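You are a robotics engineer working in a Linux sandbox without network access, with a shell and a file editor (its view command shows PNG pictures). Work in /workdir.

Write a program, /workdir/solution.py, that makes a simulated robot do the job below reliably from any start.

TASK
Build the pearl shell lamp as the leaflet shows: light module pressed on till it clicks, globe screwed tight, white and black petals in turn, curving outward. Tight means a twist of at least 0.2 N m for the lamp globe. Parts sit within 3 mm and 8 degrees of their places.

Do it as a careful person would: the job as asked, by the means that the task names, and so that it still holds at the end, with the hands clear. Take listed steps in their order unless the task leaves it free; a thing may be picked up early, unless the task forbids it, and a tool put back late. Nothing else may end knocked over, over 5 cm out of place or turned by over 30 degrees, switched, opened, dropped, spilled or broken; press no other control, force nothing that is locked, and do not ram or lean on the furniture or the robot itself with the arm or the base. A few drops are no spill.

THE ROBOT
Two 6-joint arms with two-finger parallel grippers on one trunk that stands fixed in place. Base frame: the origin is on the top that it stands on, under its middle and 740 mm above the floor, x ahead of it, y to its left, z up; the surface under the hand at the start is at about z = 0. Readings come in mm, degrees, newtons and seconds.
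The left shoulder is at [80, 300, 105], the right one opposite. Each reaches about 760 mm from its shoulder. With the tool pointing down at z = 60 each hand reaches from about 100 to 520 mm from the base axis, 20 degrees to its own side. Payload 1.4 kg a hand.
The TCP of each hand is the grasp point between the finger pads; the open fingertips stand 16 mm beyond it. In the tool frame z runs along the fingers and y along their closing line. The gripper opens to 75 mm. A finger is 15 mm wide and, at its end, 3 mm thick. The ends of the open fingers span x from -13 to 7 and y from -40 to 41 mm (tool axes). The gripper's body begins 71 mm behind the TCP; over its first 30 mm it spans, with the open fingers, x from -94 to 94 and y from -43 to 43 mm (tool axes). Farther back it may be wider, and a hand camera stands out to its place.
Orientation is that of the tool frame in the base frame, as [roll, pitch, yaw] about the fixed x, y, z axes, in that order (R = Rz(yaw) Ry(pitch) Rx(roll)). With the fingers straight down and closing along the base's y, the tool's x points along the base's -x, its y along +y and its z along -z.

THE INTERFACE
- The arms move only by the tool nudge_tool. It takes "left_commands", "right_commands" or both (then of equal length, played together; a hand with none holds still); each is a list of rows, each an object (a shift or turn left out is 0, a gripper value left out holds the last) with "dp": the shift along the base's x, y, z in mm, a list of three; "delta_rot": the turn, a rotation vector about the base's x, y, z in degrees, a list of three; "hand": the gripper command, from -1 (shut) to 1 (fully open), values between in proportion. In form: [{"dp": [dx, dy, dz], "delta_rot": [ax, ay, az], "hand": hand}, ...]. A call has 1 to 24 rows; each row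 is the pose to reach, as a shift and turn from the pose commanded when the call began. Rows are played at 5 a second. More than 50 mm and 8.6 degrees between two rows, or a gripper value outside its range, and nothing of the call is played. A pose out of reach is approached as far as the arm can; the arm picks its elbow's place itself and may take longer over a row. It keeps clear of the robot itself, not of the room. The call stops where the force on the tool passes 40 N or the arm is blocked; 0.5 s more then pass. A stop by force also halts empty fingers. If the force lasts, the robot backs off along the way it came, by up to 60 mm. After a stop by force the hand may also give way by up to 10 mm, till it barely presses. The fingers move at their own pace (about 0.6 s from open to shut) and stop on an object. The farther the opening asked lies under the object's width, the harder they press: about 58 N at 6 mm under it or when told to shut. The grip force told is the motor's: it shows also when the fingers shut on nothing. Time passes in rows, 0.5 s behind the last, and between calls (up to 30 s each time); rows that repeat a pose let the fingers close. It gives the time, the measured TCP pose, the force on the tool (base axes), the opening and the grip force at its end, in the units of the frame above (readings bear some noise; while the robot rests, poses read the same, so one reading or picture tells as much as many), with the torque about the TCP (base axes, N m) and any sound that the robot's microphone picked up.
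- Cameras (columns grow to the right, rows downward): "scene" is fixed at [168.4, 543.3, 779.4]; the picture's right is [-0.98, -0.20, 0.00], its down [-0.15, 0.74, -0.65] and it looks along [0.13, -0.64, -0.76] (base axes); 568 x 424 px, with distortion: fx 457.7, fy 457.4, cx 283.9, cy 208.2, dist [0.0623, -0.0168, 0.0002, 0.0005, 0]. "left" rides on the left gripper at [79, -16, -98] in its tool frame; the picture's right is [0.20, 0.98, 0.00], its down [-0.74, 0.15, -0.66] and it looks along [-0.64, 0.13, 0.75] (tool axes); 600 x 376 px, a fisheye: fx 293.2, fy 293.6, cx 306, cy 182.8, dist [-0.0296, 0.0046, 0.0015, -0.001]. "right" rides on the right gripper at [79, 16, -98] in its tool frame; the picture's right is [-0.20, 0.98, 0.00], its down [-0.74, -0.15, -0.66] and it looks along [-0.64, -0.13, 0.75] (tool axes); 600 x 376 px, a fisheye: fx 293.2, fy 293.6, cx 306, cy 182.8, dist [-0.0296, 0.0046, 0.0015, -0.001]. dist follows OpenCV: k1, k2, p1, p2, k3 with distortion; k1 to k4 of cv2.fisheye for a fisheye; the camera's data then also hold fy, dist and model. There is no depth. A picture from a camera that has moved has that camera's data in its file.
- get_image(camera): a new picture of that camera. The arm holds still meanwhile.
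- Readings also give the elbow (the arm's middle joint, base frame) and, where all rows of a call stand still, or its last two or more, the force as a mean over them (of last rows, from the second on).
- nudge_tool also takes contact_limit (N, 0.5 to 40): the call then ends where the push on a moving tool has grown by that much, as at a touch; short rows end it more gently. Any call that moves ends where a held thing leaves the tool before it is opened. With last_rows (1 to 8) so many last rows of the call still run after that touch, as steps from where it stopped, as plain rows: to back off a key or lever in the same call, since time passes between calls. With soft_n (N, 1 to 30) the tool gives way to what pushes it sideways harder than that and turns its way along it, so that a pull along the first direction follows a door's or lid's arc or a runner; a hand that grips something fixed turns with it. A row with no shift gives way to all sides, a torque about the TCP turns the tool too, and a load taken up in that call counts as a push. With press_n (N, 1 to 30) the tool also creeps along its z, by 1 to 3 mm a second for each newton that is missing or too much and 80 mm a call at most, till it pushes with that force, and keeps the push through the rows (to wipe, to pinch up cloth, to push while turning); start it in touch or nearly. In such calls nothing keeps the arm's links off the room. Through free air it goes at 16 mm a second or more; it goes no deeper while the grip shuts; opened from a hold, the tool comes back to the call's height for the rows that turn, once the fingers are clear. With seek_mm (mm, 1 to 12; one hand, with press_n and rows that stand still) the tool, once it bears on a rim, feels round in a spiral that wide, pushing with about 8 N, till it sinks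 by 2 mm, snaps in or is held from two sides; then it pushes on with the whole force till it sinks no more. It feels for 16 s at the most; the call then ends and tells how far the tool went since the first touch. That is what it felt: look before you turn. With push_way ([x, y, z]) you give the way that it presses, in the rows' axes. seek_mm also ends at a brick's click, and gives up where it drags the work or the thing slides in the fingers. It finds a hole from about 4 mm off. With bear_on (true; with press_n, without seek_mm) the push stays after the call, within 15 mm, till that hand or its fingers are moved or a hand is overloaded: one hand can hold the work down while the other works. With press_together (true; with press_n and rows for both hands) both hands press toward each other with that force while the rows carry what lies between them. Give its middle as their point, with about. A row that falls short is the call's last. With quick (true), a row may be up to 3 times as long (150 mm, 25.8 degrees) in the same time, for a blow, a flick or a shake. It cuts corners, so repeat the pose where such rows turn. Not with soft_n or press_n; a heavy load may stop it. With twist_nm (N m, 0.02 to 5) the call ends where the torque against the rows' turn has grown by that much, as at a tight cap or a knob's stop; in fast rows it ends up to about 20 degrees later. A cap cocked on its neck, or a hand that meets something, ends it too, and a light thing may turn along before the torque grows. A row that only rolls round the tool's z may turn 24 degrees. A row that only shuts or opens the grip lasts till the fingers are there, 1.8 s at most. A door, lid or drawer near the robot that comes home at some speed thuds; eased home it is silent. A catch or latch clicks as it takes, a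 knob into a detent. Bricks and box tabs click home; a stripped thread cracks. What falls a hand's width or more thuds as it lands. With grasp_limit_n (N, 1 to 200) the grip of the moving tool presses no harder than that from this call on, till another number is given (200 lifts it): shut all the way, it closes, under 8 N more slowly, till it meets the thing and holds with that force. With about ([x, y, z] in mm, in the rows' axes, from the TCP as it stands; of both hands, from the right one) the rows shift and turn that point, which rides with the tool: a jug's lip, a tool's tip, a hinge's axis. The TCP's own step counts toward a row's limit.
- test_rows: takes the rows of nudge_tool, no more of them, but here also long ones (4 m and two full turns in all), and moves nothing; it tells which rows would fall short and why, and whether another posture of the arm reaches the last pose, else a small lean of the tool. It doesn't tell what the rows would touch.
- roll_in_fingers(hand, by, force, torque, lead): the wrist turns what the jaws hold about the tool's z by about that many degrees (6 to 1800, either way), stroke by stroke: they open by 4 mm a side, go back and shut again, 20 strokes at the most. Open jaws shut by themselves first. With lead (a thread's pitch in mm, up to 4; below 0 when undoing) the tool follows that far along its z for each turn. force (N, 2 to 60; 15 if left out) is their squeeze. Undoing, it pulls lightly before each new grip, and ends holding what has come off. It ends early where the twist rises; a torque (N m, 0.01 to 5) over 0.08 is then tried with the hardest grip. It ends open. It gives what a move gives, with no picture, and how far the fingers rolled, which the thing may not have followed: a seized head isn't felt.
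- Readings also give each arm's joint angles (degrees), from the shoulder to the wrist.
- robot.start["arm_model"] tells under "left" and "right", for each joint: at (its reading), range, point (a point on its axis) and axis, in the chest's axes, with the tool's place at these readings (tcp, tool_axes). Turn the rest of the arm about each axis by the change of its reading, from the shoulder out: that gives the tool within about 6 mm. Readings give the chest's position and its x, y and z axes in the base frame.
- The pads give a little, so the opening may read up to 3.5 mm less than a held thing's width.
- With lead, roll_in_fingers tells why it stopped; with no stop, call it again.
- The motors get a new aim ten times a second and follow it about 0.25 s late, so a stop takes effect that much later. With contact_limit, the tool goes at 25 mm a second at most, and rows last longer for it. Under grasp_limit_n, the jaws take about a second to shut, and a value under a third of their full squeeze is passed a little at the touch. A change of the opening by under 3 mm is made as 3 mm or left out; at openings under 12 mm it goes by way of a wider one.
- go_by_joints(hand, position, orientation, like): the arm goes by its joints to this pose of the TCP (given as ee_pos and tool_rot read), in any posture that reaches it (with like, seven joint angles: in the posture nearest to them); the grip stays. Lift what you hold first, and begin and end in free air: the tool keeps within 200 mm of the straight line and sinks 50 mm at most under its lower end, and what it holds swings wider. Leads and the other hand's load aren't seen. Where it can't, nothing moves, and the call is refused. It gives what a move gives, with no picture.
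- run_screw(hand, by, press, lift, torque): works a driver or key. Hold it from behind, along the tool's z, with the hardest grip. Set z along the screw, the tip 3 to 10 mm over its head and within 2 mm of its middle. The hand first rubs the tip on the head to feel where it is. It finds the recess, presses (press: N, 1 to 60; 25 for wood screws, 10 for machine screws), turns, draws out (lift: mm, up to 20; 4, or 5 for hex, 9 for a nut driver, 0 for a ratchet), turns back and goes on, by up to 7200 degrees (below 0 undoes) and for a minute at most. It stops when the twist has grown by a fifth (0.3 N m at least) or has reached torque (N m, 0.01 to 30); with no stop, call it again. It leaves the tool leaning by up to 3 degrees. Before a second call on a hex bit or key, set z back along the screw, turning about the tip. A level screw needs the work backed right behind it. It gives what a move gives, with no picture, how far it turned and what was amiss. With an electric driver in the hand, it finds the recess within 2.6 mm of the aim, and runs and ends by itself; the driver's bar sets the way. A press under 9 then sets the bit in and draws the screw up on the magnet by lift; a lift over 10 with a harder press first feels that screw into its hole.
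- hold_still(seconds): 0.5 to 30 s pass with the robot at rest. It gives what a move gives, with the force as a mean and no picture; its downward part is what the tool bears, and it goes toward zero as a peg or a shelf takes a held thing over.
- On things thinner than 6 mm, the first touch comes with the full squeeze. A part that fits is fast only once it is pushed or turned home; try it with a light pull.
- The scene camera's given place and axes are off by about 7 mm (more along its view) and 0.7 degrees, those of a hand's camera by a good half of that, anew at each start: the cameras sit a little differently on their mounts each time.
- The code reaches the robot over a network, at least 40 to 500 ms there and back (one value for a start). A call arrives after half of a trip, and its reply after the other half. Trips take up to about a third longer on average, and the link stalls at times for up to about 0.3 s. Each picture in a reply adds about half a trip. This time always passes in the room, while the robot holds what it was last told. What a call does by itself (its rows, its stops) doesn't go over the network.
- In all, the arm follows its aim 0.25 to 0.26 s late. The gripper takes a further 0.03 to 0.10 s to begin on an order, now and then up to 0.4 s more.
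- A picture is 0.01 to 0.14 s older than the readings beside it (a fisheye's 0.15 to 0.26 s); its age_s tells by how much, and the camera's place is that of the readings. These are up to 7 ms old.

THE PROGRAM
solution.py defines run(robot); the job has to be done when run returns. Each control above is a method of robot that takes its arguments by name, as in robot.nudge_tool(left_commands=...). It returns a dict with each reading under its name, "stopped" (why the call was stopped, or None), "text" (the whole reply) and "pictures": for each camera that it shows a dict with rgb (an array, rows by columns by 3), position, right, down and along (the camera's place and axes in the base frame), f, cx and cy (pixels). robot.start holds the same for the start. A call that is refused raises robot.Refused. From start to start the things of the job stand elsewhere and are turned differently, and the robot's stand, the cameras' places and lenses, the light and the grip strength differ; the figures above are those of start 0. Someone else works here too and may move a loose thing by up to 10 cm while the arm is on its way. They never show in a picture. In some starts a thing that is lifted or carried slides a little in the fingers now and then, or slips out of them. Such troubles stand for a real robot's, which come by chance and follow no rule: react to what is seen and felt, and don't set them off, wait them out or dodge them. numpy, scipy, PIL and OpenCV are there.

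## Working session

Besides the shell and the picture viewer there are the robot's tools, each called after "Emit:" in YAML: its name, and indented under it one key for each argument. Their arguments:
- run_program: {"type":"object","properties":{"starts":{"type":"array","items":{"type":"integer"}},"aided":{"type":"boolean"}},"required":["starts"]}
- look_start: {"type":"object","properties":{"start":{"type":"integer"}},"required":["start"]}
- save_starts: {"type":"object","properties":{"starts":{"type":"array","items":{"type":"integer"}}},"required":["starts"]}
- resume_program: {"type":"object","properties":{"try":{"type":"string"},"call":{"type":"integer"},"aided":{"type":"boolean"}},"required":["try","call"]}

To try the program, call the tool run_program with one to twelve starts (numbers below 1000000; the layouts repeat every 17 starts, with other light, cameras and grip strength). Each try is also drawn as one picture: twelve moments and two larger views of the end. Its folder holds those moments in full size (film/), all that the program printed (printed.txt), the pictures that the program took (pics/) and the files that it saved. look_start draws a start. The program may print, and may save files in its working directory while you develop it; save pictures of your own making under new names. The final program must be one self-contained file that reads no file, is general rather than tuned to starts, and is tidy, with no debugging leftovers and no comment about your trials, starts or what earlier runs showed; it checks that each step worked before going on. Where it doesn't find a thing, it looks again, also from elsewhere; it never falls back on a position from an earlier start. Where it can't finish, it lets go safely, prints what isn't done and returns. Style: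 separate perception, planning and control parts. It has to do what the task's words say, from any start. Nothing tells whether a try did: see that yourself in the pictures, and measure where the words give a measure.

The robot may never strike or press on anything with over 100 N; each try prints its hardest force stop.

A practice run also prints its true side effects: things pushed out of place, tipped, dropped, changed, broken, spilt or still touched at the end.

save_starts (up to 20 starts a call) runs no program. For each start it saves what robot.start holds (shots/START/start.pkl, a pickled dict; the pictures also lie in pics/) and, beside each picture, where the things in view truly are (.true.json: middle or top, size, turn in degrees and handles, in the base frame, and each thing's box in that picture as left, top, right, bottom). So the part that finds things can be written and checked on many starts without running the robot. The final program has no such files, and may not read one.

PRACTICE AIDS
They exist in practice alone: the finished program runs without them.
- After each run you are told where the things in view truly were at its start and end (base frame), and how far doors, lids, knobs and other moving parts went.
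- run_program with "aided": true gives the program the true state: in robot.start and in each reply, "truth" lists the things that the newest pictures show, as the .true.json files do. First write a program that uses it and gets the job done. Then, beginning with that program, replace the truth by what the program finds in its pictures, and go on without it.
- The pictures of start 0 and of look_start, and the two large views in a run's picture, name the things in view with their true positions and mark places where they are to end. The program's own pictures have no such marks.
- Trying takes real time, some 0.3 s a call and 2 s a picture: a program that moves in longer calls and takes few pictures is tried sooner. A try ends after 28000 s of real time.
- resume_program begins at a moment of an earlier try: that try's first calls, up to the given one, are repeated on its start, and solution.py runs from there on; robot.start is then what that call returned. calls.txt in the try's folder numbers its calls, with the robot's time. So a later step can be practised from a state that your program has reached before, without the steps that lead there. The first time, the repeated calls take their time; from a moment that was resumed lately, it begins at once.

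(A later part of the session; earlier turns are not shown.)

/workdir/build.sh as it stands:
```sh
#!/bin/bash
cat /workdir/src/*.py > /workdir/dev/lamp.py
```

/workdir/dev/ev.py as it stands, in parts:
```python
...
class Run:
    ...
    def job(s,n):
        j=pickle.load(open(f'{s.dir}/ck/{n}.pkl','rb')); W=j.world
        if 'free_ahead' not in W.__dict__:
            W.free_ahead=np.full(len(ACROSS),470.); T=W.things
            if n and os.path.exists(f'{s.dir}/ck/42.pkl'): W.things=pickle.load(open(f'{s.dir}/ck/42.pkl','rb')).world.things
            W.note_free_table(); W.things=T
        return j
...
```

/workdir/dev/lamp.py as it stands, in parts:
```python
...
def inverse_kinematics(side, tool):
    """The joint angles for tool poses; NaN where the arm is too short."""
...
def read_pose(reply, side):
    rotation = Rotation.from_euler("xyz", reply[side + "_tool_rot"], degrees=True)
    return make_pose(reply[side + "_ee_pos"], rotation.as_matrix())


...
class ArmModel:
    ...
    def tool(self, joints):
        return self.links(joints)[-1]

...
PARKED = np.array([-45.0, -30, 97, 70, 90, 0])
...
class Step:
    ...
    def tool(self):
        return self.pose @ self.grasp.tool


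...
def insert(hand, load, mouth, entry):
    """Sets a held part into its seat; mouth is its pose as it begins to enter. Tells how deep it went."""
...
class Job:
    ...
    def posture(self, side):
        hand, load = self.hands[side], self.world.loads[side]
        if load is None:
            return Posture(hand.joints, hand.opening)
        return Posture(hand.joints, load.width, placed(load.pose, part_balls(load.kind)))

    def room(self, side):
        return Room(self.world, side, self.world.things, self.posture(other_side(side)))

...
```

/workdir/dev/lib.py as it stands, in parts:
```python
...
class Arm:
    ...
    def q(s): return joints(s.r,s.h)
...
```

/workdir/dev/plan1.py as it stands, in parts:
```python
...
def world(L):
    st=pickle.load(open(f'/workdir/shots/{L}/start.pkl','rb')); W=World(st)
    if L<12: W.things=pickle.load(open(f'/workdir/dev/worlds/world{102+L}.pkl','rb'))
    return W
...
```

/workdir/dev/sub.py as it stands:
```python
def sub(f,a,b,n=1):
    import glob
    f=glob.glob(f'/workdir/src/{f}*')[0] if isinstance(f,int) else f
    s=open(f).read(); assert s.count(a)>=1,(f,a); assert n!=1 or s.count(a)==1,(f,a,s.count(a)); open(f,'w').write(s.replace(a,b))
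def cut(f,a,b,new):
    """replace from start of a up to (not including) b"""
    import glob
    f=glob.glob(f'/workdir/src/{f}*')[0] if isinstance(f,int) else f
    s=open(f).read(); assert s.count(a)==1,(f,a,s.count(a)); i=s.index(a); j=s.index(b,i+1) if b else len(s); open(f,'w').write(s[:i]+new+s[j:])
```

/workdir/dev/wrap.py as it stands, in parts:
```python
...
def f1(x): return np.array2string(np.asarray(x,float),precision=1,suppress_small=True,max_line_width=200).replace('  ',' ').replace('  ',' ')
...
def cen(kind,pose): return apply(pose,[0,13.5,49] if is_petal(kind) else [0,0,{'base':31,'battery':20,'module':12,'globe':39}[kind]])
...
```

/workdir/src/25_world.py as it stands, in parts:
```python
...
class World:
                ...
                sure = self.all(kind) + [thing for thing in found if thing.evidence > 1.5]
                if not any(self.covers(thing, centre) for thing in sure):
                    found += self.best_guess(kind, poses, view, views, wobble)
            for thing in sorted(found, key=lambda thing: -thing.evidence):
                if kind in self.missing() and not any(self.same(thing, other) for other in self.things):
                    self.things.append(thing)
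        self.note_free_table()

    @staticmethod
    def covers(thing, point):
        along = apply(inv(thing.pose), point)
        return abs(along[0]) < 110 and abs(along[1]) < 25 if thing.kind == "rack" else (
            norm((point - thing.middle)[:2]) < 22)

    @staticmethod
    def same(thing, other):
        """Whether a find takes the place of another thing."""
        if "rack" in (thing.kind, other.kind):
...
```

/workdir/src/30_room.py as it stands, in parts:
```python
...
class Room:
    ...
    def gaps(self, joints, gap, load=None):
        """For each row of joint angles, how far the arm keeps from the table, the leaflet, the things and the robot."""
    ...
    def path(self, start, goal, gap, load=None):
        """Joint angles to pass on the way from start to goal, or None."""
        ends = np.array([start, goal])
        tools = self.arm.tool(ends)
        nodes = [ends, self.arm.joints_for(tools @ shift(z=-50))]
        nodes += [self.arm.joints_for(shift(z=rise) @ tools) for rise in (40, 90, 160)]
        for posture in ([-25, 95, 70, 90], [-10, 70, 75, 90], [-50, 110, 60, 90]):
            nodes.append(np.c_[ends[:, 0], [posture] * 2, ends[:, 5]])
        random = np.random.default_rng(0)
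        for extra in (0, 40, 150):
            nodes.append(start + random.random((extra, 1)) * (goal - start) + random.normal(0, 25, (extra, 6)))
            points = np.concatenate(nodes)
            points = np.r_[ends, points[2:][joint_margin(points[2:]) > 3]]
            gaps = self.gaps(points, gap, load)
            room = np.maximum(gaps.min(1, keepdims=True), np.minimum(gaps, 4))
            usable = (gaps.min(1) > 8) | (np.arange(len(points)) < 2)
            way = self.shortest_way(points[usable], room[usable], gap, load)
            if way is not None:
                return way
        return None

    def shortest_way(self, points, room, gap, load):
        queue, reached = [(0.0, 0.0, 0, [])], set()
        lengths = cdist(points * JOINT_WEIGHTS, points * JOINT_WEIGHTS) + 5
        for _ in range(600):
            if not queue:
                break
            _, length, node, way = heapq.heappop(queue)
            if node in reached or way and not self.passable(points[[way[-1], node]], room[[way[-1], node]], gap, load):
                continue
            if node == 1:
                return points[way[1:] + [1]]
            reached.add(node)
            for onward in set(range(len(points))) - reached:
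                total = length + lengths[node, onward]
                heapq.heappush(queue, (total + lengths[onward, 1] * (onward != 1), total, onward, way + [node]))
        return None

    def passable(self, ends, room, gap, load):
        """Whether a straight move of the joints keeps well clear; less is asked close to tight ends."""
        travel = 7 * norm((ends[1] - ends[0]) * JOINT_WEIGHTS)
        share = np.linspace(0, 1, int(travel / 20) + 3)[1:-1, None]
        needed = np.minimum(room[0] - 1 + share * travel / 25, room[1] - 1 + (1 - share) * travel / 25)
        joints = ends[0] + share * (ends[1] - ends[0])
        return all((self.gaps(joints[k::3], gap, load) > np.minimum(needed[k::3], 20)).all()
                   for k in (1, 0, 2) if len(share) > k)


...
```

```bash
cd /workdir && python3 - <<'E'
import sys; sys.path.insert(0,'dev')
from sub import *
sub(30,"for extra in (0, 40, 150):\n            nodes","for extra, care in ((0, 1 / 8), (0, 1 / 25), (40, 1 / 25), (150, 1 / 25)):\n            nodes")
sub(30,"way = self.shortest_way(points[usable], room[usable], gap, load)","way = self.shortest_way(points[usable], room[usable], partial(self.passable, gap, load, care))")
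sub(30,"    def shortest_way(self, points, room, gap, load):","    @staticmethod\n    def shortest_way(points, room, passable):")
sub(30,"not self.passable(points[[way[-1], node]], room[[way[-1], node]], gap, load)","not passable(points[[way[-1], node]], room[[way[-1], node]])")
sub(30,'''    def passable(self, ends, room, gap, load):
        """Whether a straight move of the joints keeps well clear; less is asked close to tight ends."""''','''    def passable(self, gap, load, care, ends, room):
        """Whether a straight move of the joints keeps well clear; from tight ends, what is asked grows with care."""''')
sub(30,"np.minimum(room[0] - 1 + share * travel / 25, room[1] - 1 + (1 - share) * travel / 25)","np.minimum(room[0] + share * travel * care, room[1] + (1 - share) * travel * care) - 1")
E
./build.sh; awk '/^\[[0-9]+ /{n=substr($1,2)+0} n>=872 && n<925' runs/056_start226/out.txt | sed -E 's/ sd \[[^]]*\]//' | cut -c1-180 | head -16; cd dev; python3 - <<'E'
from ev import *
R=Run('056_start226'); j=R.job(889); q=[inverse_kinematics(1,read_pose(R.log[n][2],'left')) for n in (889,891,892)]; j.hands['right'].joints=PARKED; p=j.posture('left'); room=j.room('left')
for a,b in zip(q,q[1:]): print(f1(room.gaps(np.linspace(a,b,12),p.gap,p.load)[:,2]))
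for n in (889,890,891,892,893): print([(t['centre'],t['tilt']) for t in R.log[n][2]['truth'] if 'black' in t['name'] and t['centre'][2]>76],f1(cen('black petal',j.hands['left'].arm.tool(inverse_kinematics(1,read_pose(R.log[n][2],'left')))@j.world.loads['left'].pose)))
E
```

```text
[876 1547s]   lamp True slots 1 seen 0.66 m 0.86 truth [395.0, 28.0, 31.0] tilt 0 err [-6.8 2. -1.2] dtilt 0.6
[879 1553s]  m90  eye -132/34/354 s0.79  at -3.3,2.1,20.5 r 14,4,1 st 0.4,1.2,-0.8 Fz -2 err [-0.4 1.7 -1.9] dtilt 3.4
[882 1556s]  m90    at 0.9,1.3,10.0 r 20,14,-0 st 1.7,-0.3,-0.1 Fz -2 
[887 1566s]   lamp True slots 1 seen 0.44 m 0.82 truth [395.0, 28.0, 31.0] tilt 0 err [-2.7 0. 0.5] dtilt 0.5
[887 1566s]  m92  eye 129/41/259 s0.79  at 3.5,-0.3,11.6 r 17,10,2 st 2.7,-1.6,1.6 Fz -1 err [0.4 0.4 1.7] dtilt -0.1
Trying again: the left arm can't reach its goal.
[889 1569s] PASS cost 20.1 [ 398.7 -127.1 122.5]
[898 1589s]   take truth [373.0, -91.0, 145.0] tilt 47 err [-3.7 0.4 0.3] dtilt -0.4
[901 1596s]   gap 15.2 slip [-1.6 0. 0.9 -0. -0.1 0. ]
[905 1600s]   load other True 8 seen 1.00 q 0.57 step [-0.1 1.5 -0.8 4.2 0.5 0.1] truth [373.0, -91.0, 144.0] tilt 47 err [-3.1 -1.4 1.2] dtilt -3.8
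[906 1600s]   load own True 1 seen 0.54 q 1.00 step [ 0. 3.3 0.2 -1. -0.5 0.4] truth [373.0, -91.0, 144.0] tilt 47 err [-3.3 1.4 -1.9] dtilt -2.7
[907 1606s] PASS cost 8.4 [318.6 -78.3 162.6]
[910 1609s]   load own True 1 seen 0.55 q 0.98 step [ 0.1 -0.2 0. -0.3 -0.1 0.1] truth [295.0, -53.0, 189.0] tilt 55 err [-3.8 -0.4 0.4] dtilt -2.9
[916 1620s]   take truth [295.0, -53.0, 189.0] tilt 55 err [-2.9 2.1 -1.3] dtilt -3.1
[919 1625s]   gap 3.6 slip [ 0.6 -0. 0.8 0. -0.1 0. ]
[923 1630s]   load other True 1 seen 0.72 q 0.95 step [ 1.7 -0.3 -0.7 0.1 -1. 0.7] truth [294.0, -54.0, 190.0] tilt 54 err [-1.8 1.5 -1. ] dtilt -1.1
[ 3.9 12.6 25.6 30. 30. 30. 30. 30. 30. 30. 30. 30. ]
[30. 30. 30. 30. 30. 30. 30. 22.8 16.1 26.9 30. 24.5]
[([472.0, 44.0, 107.0], 19)] [474.8 42.4 106.6]
[([472.0, 44.0, 108.0], 19)] [475. 42.4 107.2]
[([327.0, 159.0, 307.0], 35)] [331.2 161.3 304.3]
[([374.0, -85.0, 136.0], 45)] [375.7 -84. 137.4]
[([373.0, -90.0, 145.0], 47)] [375.1 -89.4 146.1]
```

```bash
cd /workdir && cat build.sh && ./build.sh && wc -l src/*.py dev/lamp.py && cat solution.py && ls runs | tail -12
```

```text
#!/bin/bash
cat /workdir/src/*.py > /workdir/dev/lamp.py
   142 src/10_geometry.py
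   136 src/15_shapes.py
   383 src/20_vision.py
   452 src/25_world.py
   193 src/30_room.py
   514 src/35_routes.py
   291 src/40_control.py
   526 src/50_job.py
  2637 dev/lamp.py
  5274 total
import sys,os; sys.path.insert(0,'/workdir/dev'); import wrap
run=wrap.make(limit=1300)
055_start218
055_start220
056_start222
056_start224
056_start225
056_start226
056_start227
056_start230
056_start232
056_start233
056_start234
056_start236
```

```bash
cd /workdir && export OMP_NUM_THREADS=1 OPENBLAS_NUM_THREADS=1 && cat dev/pth.py && (time python3 dev/pth.py 056) 2>&1 | tail -30
```

```text
"""pth.py NNN: replans every logged travel (start and end joints) with the present planner"""
from ev import *
def one(run):
    R=Run(run); cks=sorted(int(f[:-4]) for f in os.listdir(R.dir+'/ck'))[1:]; bad=[]; tot=0
    for ck,nxt in zip(cks,cks[1:]):
        j=R.job(ck); moves={}
        for n in range(ck+1,nxt):
            a,k,r=R.log[n]
            if a!='nudge_tool': break
            s='left' if 'left_commands' in k else 'right'
            if not r['stopped'] and 'out of reach' not in r['text']: moves[s]=moves.pop(s,None); moves[s]=inverse_kinematics(SIDES[s],read_pose(r,s))
        for s,q in moves.items():
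            if q is None: continue
            p=j.posture(s); room=j.room(s); tot+=1
            if room.path(p.joints,q,p.gap,p.load) is None: bad.append(f"{ck}{s[0]} {f1(room.gaps(np.array([p.joints,q]),p.gap,p.load))}".replace('\n',''))
            j.hands[s].joints=q
    return f'{run} {tot} '+'; '.join(bad)
if __name__=='__main__':
    from multiprocessing import Pool
    with Pool(2) as P:
        for l in P.imap(one,[os.path.basename(d) for d in sorted(glob.glob(f'/workdir/runs/{sys.argv[1]}*'))]): print(l[:420])
056_start222 45 
056_start224 64 
056_start225 20 
056_start226 59 889l [[ 30. 30. 3.9 30. 30. 30. 30. ] [ 30. 30. 30. -35.9 30. 30. -83.9]]
056_start227 45 
056_start230 46 
056_start232 41 
056_start233 46 
056_start234 44 
056_start236 49 

real	0m23.217s
user	0m41.391s
sys	0m1.958s
```

```bash
cd /workdir && cat src/50_job.py
```

```text
# ======================================================================================
# THE JOB
# ======================================================================================

SURVEY = np.array([  # joint angles from which a hand's camera sees its half of the table
    [-50, -13, 102, 61, 87, 25], [-53, -25, 97, 78, 86, 23], [-45, -45, 116, 80, 82, 17], [0, -45, 116, 80, 82, 17],
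    [0, -24, 96, 78, 90, 0], [0, -4, 93, 60, 90, 0], [33, -14, 84, 81, 84, 94], [29, -31, 111, 81, 85, 45],
    [45, -44, 115, 79, 90, 0], [50, -38, 102, 73, 72, 71]], float)
GRIPS = {"battery": 25, "module": 25, "globe": 25, "white petal": 20, "black petal": 20}  # in N
TRIES = 24  # steps that one part may take
FAULTS = (Trouble, ArithmeticError, LookupError, ValueError, cv2.error)  # after these a step is planned anew


class Job:
    """Builds the lamp stage by stage; after each step it plans anew from what the hands hold and the cameras see."""

    def __init__(self, robot):
        self.world = World(robot.start)
        self.heard, self.sought = [], set()
        self.hands = {side: Hand(robot, arm, self.heard) for side, arm in self.world.arms.items()}
        self.whites = self.slot = self.rested = None
        self.last_seen = np.array([300.0, 0, 0])
        self.turned, self.tight, self.base_turns = 0.0, False, 0

    @property
    def clicked(self):
        """Whether the module has snapped in and not come off since."""
        return [sound for sound in self.heard if sound in ("snap", "pop")][-1:] == ["snap"]

    # ---- moving about ----

    def posture(self, side):
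        hand, load = self.hands[side], self.world.loads[side]
        if load is None:
            return Posture(hand.joints, hand.opening)
        return Posture(hand.joints, load.width, placed(load.pose, part_balls(load.kind)))

    def room(self, side):
        return Room(self.world, side, self.world.things, self.posture(other_side(side)))

    def travel(self, side, joints):
        hand, posture = self.hands[side], self.posture(side)
        if not joint_margin(joints) > 0:
            raise Trouble(f"the {side} arm can't reach its goal")
        way = self.room(side).path(hand.joints, joints, posture.gap, posture.load)
        if way is None:
            self.world.mishaps[side] = np.r_[self.world.mishaps[side], [joints]]
            raise Trouble(f"no free way for the {side} arm")
        hand.bias = np.zeros(6)
        for start, corner in zip([hand.joints, *way], way):
            try:
                hand.play([corner])
            except Stopped as stop:
                if "other arm" in str(stop):
                    self.world.mishaps[side] = np.r_[self.world.mishaps[side], [joints]]
                    with suppress(Stopped):
                        hand.play([start])
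                elif "left the tool" not in str(stop):
                    ahead = hand.joints + 8 * unit(corner - hand.joints)
                    self.world.barred[side] = np.r_[self.world.barred[side], [ahead]]
                raise

    def park(self, side):
        if abs(self.hands[side].joints - PARKED).max() > 4:
            self.travel(side, PARKED)

    def reach(self, side, tool):
        """Brings a hand to rest at a pose."""
        hand = self.hands[side]
        self.travel(side, hand.arm.joints_for(tool))
        hand.settle(tool, tries=1)
        return hand

    def look_from(self, side, joints):
        hand = self.hands[side]
        self.park(other_side(side))
        self.travel(side, joints)
        hand.rest(2)
        return hand.look()

    def looks_at(self, point, count=3):
        """Pictures of a place from all round, taken one by one as they are asked for."""
        for side in nearer_first(point):
            for joints in viewpoints(Room(self.world, side, self.world.things), point, self.posture(side), count):
                yield self.look_from(side, joints)

    def looks_over_table(self, near):
        for side, joints in itertools.product(nearer_first(near), SURVEY):
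            posture = self.posture(side)
            if Room(self.world, side, self.world.things).clearance(joints[None], posture.gap, posture.load) > 15:
                yield self.look_from(side, joints)

    def looks_all_round(self, point):
        return itertools.chain(self.looks_at(point), self.looks_over_table(point))

    # ---- finding things ----

    def survey(self):
        world, views = self.world, []
        for side, hand in self.hands.items():
            own = []
            for joints in SURVEY:
                hand.play([joints] * 3)
                own.append(hand.picture())
            hand.play([PARKED])
            learn_table_colour(own)
            world.find_mount(own[::3])
            views += own
        for view in views:
            view.mask_fingers()
            view.even_light()
        world.find_base(views)
        if not world.all("base"):
            raise Trouble("the lamp's base is nowhere to be seen")
        world.calibrate()
        world.locate(world.base, views, 5)
        world.calibrate()
        world.find(world.missing(), views, (1.5, 0.5))
        for slack in (5, 3):
            for thing in world.things:
                world.locate(thing, views, slack)
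            world.calibrate()
        world.find(world.missing(), views)

    def search(self, kind):
        """Looks for a missing thing where one was last seen and then all over the table; a find is checked closely."""
        world, views, known = self.world, [], len(self.world.things)
        for side, hand in self.hands.items():
            hand.opening = hand.opening if world.loads[side] else OPEN
        for view in self.looks_all_round(self.last_seen * [1, 1, 0]):
            views.append(view)
            world.find([kind], views, since=-1)
            if len(world.things) > known:
                more = [look for thing in world.things[known:]
                        for look in itertools.islice(self.looks_at(thing.middle), 2)]
                views += more
                del world.things[known:]
                world.find([kind], views, since=-1 - len(more))
                world.things[known:] = [thing for thing in world.things[known:] if thing.evidence > 0.7]
            if len(world.things) > known:
                return
        self.sought.add(kind)
        raise Trouble(f"the {kind} is nowhere to be seen")

    def look_again(self, thing):
        self.world.things.remove(thing)
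        self.last_seen = thing.middle
        self.search(thing.kind)

    def lamp_in(self, view, leeway):
        """The lamp's pose by a picture. If it isn't where it was, it is looked for, and the step begins anew."""
        world = self.world
        lamp = world.sight_lamp(view)
        if lamp is None:
            looks = itertools.chain([view], self.looks_all_round(world.base.middle))
            found = any(world.find_lamp(look) for look in looks)
            raise Trouble("the lamp had to be looked for" if found else "the lamp is nowhere to be seen")
        if norm(difference(lamp, world.base.pose)) > leeway:
            world.move_lamp(lamp)
            raise Trouble("the lamp has moved")
        return lamp

    def face_lamp(self, side, tool):
        """Brings a hand to a pose by the lamp; gives the lamp's pose as the hand's camera finds it on the way."""
        world, load = self.world, self.world.loads[side]
        self.park(other_side(side))
        hand = self.reach(side, vantage(self.room(side), tool, self.posture(side), load))
        view = hand.look()
        if load is not None:
            self.check_load(side, view)
        before, lamp = world.base.pose, self.lamp_in(view, 12)
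        world.move_lamp(lamp)
        if norm(difference(tool, hand.tool)) > 8:
            hand.glide(lamp @ inv(before) @ tool)
        return lamp

    def check_load(self, side, view=None):
        """Makes sure that a hand still holds its part, and how."""
        hand, load = self.hands[side], self.world.loads[side]
        if not load.fills(hand.gap):
            raise Trouble(f"the {side} hand has lost the {load.kind}")
        return load.width < 10 or load.refine(view or hand.look(), hand.arm.mount)

    def check_fitted(self, thing, view):
        """Makes sure that a part sits in its seat; otherwise it counts as a loose one again."""
        for look in itertools.chain([view], self.looks_at(thing.middle, 2)):
            offset = self.world.sight_fitted(look, thing)
            if offset is not None:
                return
        self.world.things.remove(thing)
        self.world.fallen.add(thing.kind)
        self.last_seen = thing.middle
        raise Trouble(f"the {thing.kind} is not in its seat")

    # ---- the steps ----

    def take(self, hand, kind, grasp, pose):
        """Closes a hand on a part that lies at this pose, from where the hand waits before it."""
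        tool = pose @ grasp.tool
        low = apply(tool, hand_balls(hand.side, round(grasp.opening))[:, :3])[:, 2].min() < 4.5
        hand.glide(shift(z=-1.0 * low) @ tool, pace=5)
        slip = unscrew(inv(hand.tool) @ tool) * [1, 0, 1, 0, 1, 0]
        hand.shut(HARDEST_GRIP if grasp.width < 10 else GRIPS[kind])
        load = Load(kind, grasp.width, screw(slip) @ inv(grasp.tool if grasp.squared is None else grasp.squared))
        if not load.fills(hand.gap):
            hand.open(grasp.opening)
            hand.glide(tool @ shift(z=-APPROACH))
            raise Trouble(f"the {hand.side} hand has missed the {kind}")
        load.width, load.doubt = hand.gap, load.slack(2.0 if is_petal(kind) else 0.8)
        return load

    def pick(self, thing, step):
        world, grasp, hand = self.world, step.grasp, self.hands[step.side]
        self.park(other_side(step.side))
        hand.opening = float(grasp.opening)
        self.reach(step.side, step.tool @ shift(z=-APPROACH))
        spin = inv(thing.pose) @ step.pose
        for slack in (4, 1.5):
            if slack < 4:
                hand.settle(thing.pose @ spin @ grasp.tool @ shift(z=-28), tries=2)
            view = hand.look()
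            sighting = world.sight(view, thing, thing.doubt(slack, slack, 1.5, 2.0 if is_petal(thing.kind) else 0.7))
            if not sighting.good:
                hand.glide(step.tool @ shift(z=-APPROACH))
                return self.look_again(thing)
            thing.pose = view.pose @ sighting.pose
            if norm(difference(thing.pose @ spin @ grasp.tool, step.tool)) > 8:
                return hand.glide(step.tool @ shift(z=-APPROACH))
        self.rested = thing.pose
        world.loads[hand.side] = self.take(hand, thing.kind, grasp, thing.pose @ spin)
        world.things.remove(thing)
        hand.glide(shift(z=45) @ hand.tool, pace=10)
        return self.check_load(hand.side)

    def hand_over(self, side, step):
        world, load, taker = self.world, self.world.loads[side], self.hands[step.side]
        self.park(step.side)
        giver = self.reach(side, step.pose @ inv(load.pose))
        self.check_load(side)
        pose = giver.tool @ load.pose
        taker.opening = float(step.grasp.opening)
        self.reach(step.side, pose @ step.grasp.tool @ shift(z=-APPROACH))
        view = taker.look()
        doubt = Thing(load.kind, pose).doubt(3, 1.5, 3, 1.5)
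        sighting = load.best_fit(view, inv(giver.tool) @ view.pose, doubt, giver.fingers_in(view), (0.4, 0.12))
        if sighting.good:
            expected, pose = pose, view.pose @ sighting.pose
            if norm(difference(pose, expected)[3:]) > 9 and is_petal(load.kind):
                load.swing_like(replace(load, pose=inv(giver.tool) @ pose))
                raise Trouble(f"the {load.kind} has swung in the fingers")
        taker.settle(pose @ step.grasp.tool @ shift(z=-30), tries=2)
        taken = self.take(taker, load.kind, step.grasp, pose)
        world.loads = {side: None, step.side: taken}
        giver.open(load.width + 16)
        giver.glide(giver.tool @ shift(z=-APPROACH))
        taker.rest(1)
        view = giver.look()
        taken.refine(view, inv(taker.tool) @ view.pose, taker.fingers_in(view), (2.0, 0.7))
        self.check_load(step.side)
        self.park(side)

    def lay(self, step):
        load = self.world.loads[step.side]
        self.park(other_side(step.side))
        hand = self.reach(step.side, shift(z=45) @ step.tool)
        self.check_load(step.side)
        tool = step.pose @ inv(load.pose)
        hand.glide(shift(z=12) @ tool)
        hand.glide(tool, pace=4)
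        self.let_go(hand, Thing(load.kind, step.seat), tool)

    def let_go(self, hand, thing, tool):
        hand.open(self.world.loads[hand.side].width + 20)
        self.world.loads[hand.side] = None
        self.world.things.append(thing)
        hand.glide(tool @ shift(z=-50), pace=10)

    def fit(self, step):
        world, load, hand = self.world, self.world.loads[step.side], self.hands[step.side]
        entry, seat = entry_for(load.kind, step.grasp), inv(world.base.pose) @ step.pose
        hover = entry.pose(step.pose, entry.landing + (entry.depth + HOVER) * UP)
        lamp = self.face_lamp(step.side, hover @ inv(load.pose))
        mouth = lamp @ seat @ shift(z=entry.depth)
        try:
            depth = insert(hand, load, mouth, entry)
        except Stopped:
            depth = 0
        if depth < 0.7 * entry.depth or load.kind == "globe" and not self.clicked:
            hand.glide(shift(z=HOVER + max(mouth[2, 3] - (hand.tool @ load.pose)[2, 3], 0)) @ hand.tool, pace=5)
            raise Trouble(f"the {load.kind} has not gone in well")
        if load.kind == "globe":
            seat, self.turned = shift(z=GLOBE_LOOSE), 0.0
        tool, thing = hand.tool, Thing(load.kind, world.base.pose @ seat, seat=seat)
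        hand.glide(tool)
        self.let_go(hand, thing, tool)
        self.check_fitted(thing, hand.look())

    def watch_from(self, side, joints):
        """Takes a hand to a post by the lamp; gives its picture and the lamp's pose in that."""
        hand = self.hands[side]
        self.travel(side, joints)
        hand.rest(3)
        view = hand.look()
        return view, self.lamp_in(view, 14)

    def fit_petal(self, step):
        """One hand plants the petal while the other hand's camera watches its foot, from two posts in turn."""
        world, load, hand = self.world, self.world.loads[step.side], self.hands[step.side]
        watcher, entry = self.hands[other_side(step.side)], entry_for(load.kind, step.grasp)
        mouth = step.pose @ shift(z=entry.depth)
        hover, low = entry.pose(mouth, entry.landing + STANDOFF * UP, 0.5), entry.pose(mouth, entry.landing + 10 * UP)
        posts = watch_pair(world, step, hover, low)
        if not posts:
            raise Trouble("no place to watch the slot from")
        watch, watcher.opening, depth = Watch(world, watcher, hand, mouth), 0.0, 0.0
        self.park(step.side)
        watch.aim(*self.watch_from(watcher.side, posts[0]))
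        self.reach(step.side, hover @ inv(load.pose))
        try:
            watch.look()
            hand.settle(low @ inv(watch.held.pose), tries=2)
            watch.look()
            view, lamp = self.watch_from(watcher.side, posts[1])
            watch.aim(view, lamp)
            watch.look(view=view)
            for _ in range(2):
                depth = plant(hand, watch, entry)
                if depth > entry.depth - 4:
                    break
                hand.glide(shift(z=7 + max(depth, 0)) @ hand.tool, pace=5)
            else:
                raise Trouble(f"the {load.kind} has not gone in well")
        except Trouble:
            load.swing_like(watch.held)
            hand.glide(shift(z=np.clip((hover - hand.tool @ watch.held.pose)[2, 3], 5, 40)) @ hand.tool, pace=6)
            raise
        tool, thing = hand.tool, Thing(load.kind, step.pose, seat=inv(world.base.pose) @ step.pose)
        hand.glide(shift(z=-1) @ tool)
        self.let_go(hand, thing, tool)
        self.check_fitted(thing, watcher.look())

    def press_module(self):
        if self.world.all("globe") and self.world.all("globe")[0].seat is not None:
            raise Trouble("the module has come loose under the globe")
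        found = press_step(self.world, [side for side, load in self.world.loads.items() if load is None])
        if found is None:
            return self.put_down()
        side, tool = found
        hand, on_lamp = self.hands[side], inv(self.world.base.pose) @ tool
        hand.opening = 0.0
        lamp = self.face_lamp(side, tool @ shift(z=-40))
        hand.shut(HARDEST_GRIP)
        press(hand, lamp @ on_lamp)
        return hand.glide(tool @ shift(z=-40))

    def begin_stroke(self, height, span, clockwise=True):
        """Brings an open hand round the lamp's axis; gives the hand and the tool poses of its stroke."""
        found = best_stroke(self.world, height, span)
        if found is None:
            raise Trouble("no hand can turn there")
        side, stroke = found[0], found[1][::1 if clockwise else -1]
        hand, on_lamp = self.hands[side], inv(self.world.base.pose) @ stroke
        hand.opening = OPEN
        stroke = self.face_lamp(side, stroke[0] @ shift(z=-APPROACH)) @ on_lamp
        hand.settle(stroke[0] @ shift(z=-10))
        return hand, stroke

    def turn_base(self, angle):
        """Turns the base by its socket or, once that is covered, by the tight globe."""
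        height, width = (GLOBE_HOLD, ROUND_PARTS["globe"][0]) if self.tight else (SOCKET_HOLD, SOCKET_WIDTH)
        self.base_turns += 1
        hand, stroke = self.begin_stroke(height, max(abs(angle) + 2 * STROKE_STEP, 18), angle < 0)
        hand.glide(stroke[0])
        hand.shut(35 if self.tight else HARDEST_GRIP)
        if abs(hand.gap - width) < 5:
            with suppress(Stopped):
                hand.play(hand.arm.joints_for(stroke[:round(abs(angle) / STROKE_STEP) + 2]) + hand.bias)
        hand.rest(2)
        hand.glide(hand.tool)
        hand.open(OPEN)
        hand.glide(hand.tool @ shift(z=-APPROACH))
        self.world.move_lamp(self.world.base.pose @ turn("z", angle))
        any(self.world.find_lamp(look) for look in self.looks_all_round(self.world.base.middle))

    def screw_globe(self):
        """Turns the globe till it resists, and then once more, slowly and with a firmer grip."""
        hand, stroke = self.begin_stroke(GLOBE_HOLD, STROKE_MOST)
        span = STROKE_STEP * (len(stroke) - 1)
        for _ in range(int(1250 / span) + 1):
            share, resisted = turn_stroke(hand, stroke, 16)
            self.turned += share * span
            if resisted:
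                break
        self.tight = turn_stroke(hand, stroke[:5], 25, split=4)[1] and self.turned > 600
        hand.glide(stroke[0] @ shift(z=-APPROACH))
        if self.tight:
            globe = self.world.all("globe")[0]
            globe.seat = shift(z=GLOBE_TIGHT)
            globe.pose = self.world.base.pose @ globe.seat
            self.world.sight_fitted(hand.look(), globe)

    # ---- choosing the next step ----

    def free_seats(self, kind):
        """The seats that are left for a kind of part, by their slots."""
        base = self.world.base.pose
        if not is_petal(kind):
            return {0: base @ shift(z=SEATS[kind][1])}
        self.whites = self.whites or white_slots(self.world)
        return {slot: slot_pose(base, slot) for slot in self.world.open_slots
                if (slot in self.whites) == (kind == "white petal")}

    def held_grasp(self, side):
        load = self.world.loads[side]
        return Grasp(inv(load.pose), min(load.width + 16, OPEN), load.width)

    def install(self, kind):
        """Takes one step toward fitting the parts of this kind."""
        world = self.world
        for side, load in world.loads.items():
            if load is not None:
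                return self.carry_on(side, load) if load.kind == kind else self.put_down()
        angle = base_turn(world, range(-56, 1, 4), 25) if self.tight else base_turn(world, range(-28, 29, 4), 11)
        if angle and self.base_turns < 6:
            return self.turn_base(angle)
        if kind in world.missing() and (kind not in self.sought or not world.loose(kind)):
            return self.search(kind)
        seats = self.free_seats(kind)
        pairs = petal_matches(world, kind, list(seats), world.things)[1] if is_petal(kind) else [(world.loose(kind)[0], 0)]
        for thing, self.slot in pairs:
            step = Planner(world, kind, [(seats[self.slot], 0)]).from_table(thing.pose)
            if step is not None:
                return self.pick(thing, step)
        blocker = blocker_step(world, world.loose(kind))
        if blocker is None:
            self.look_again(world.loose(kind)[0])
            raise Trouble(f"no way to take the {kind}")
        return self.pick(*blocker)

    def carry_on(self, side, load):
        seats = [(seat, LAY_COST / 2 * (slot != self.slot)) for slot, seat in self.free_seats(load.kind).items()]
        step = Planner(self.world, load.kind, seats).from_hand(side, self.held_grasp(side), self.rested)
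        return self.put_down() if step is None else self.carry_out(side, step)

    def carry_out(self, side, step):
        load = self.world.loads[side]
        if step is None:
            raise Trouble(f"no way on for the {load.kind}")
        if step.action == "pass":
            self.hand_over(side, step)
        elif step.action == "lay":
            self.lay(step)
        elif is_petal(load.kind):
            self.fit_petal(step)
        else:
            self.fit(step)

    def put_down(self):
        """Lays whatever the hands hold on a free place of the table; a pinched petal is first taken by its tab."""
        for side in [*SIDES, *SIDES]:
            load = self.world.loads[side]
            if load is not None:
                planner, grasp = Planner(self.world, load.kind, []), self.held_grasp(side)
                steps = planner.passes_back(side, grasp) if load.width < 10 else (
                    lay_places(planner.rooms[side], load.kind, grasp))
                self.carry_out(side, next(iter(steps), None))

    def recover(self, fault):
        """Notes the postures in which a step has failed and whether a part has been lost, and untangles the arms."""
        for side, hand in self.hands.items():
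            self.world.mishaps[side] = np.r_[self.world.mishaps[side], [hand.joints]]
            load = self.world.loads[side]
            if load is not None:
                hand.rest(2)
                if not load.fills(hand.gap):
                    self.last_seen = hand.tool[:3, 3]
                    self.world.loads[side] = None
                    self.world.fallen.add(load.kind)
                    hand.open(load.width + 20)
        if "other arm" in str(fault):
            for side in 2 * sorted(SIDES, key=lambda side: self.world.loads[side] is not None):
                with suppress(Trouble):
                    self.park(side)

    def stages(self):
        """The leaflet's steps in order: their names, whether they are done, and what takes them a step further."""
        def fitting(kind):
            for number in range(WANTED[kind]):
                name = f"fitting {kind} {number + 1}" if is_petal(kind) else f"fitting the {kind}"
                yield name, sum(thing.kind == kind for thing in self.world.fitted) > number, lambda: self.install(kind)

        yield "finding the base", bool(self.world.all("base")), self.survey
        yield from fitting("battery")
        yield from fitting("module")
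        yield "pressing the module on", self.clicked, self.press_module
        yield from fitting("globe")
        yield "screwing the globe tight", self.tight, self.screw_globe
        yield from fitting("white petal")
        yield from fitting("black petal")

    def advance(self, action):
        try:
            action()
        except FAULTS as fault:
            print(f"Trying again: {fault}.")
            with suppress(Trouble):
                self.recover(fault)

    def run(self):
        tries = Counter()
        while True:
            left = [(name, action) for name, done, action in self.stages() if not done]
            if not left or tries[left[0][0]] == TRIES:
                break
            tries[left[0][0]] += 1
            self.advance(left[0][1])
        self.advance(self.put_down)
        for side in SIDES:
            self.advance(partial(self.park, side))
        print("Not done: " + ", ".join(name for name, _ in left) if left else "The lamp is built.")


def run(robot):
    Job(robot).run()
```

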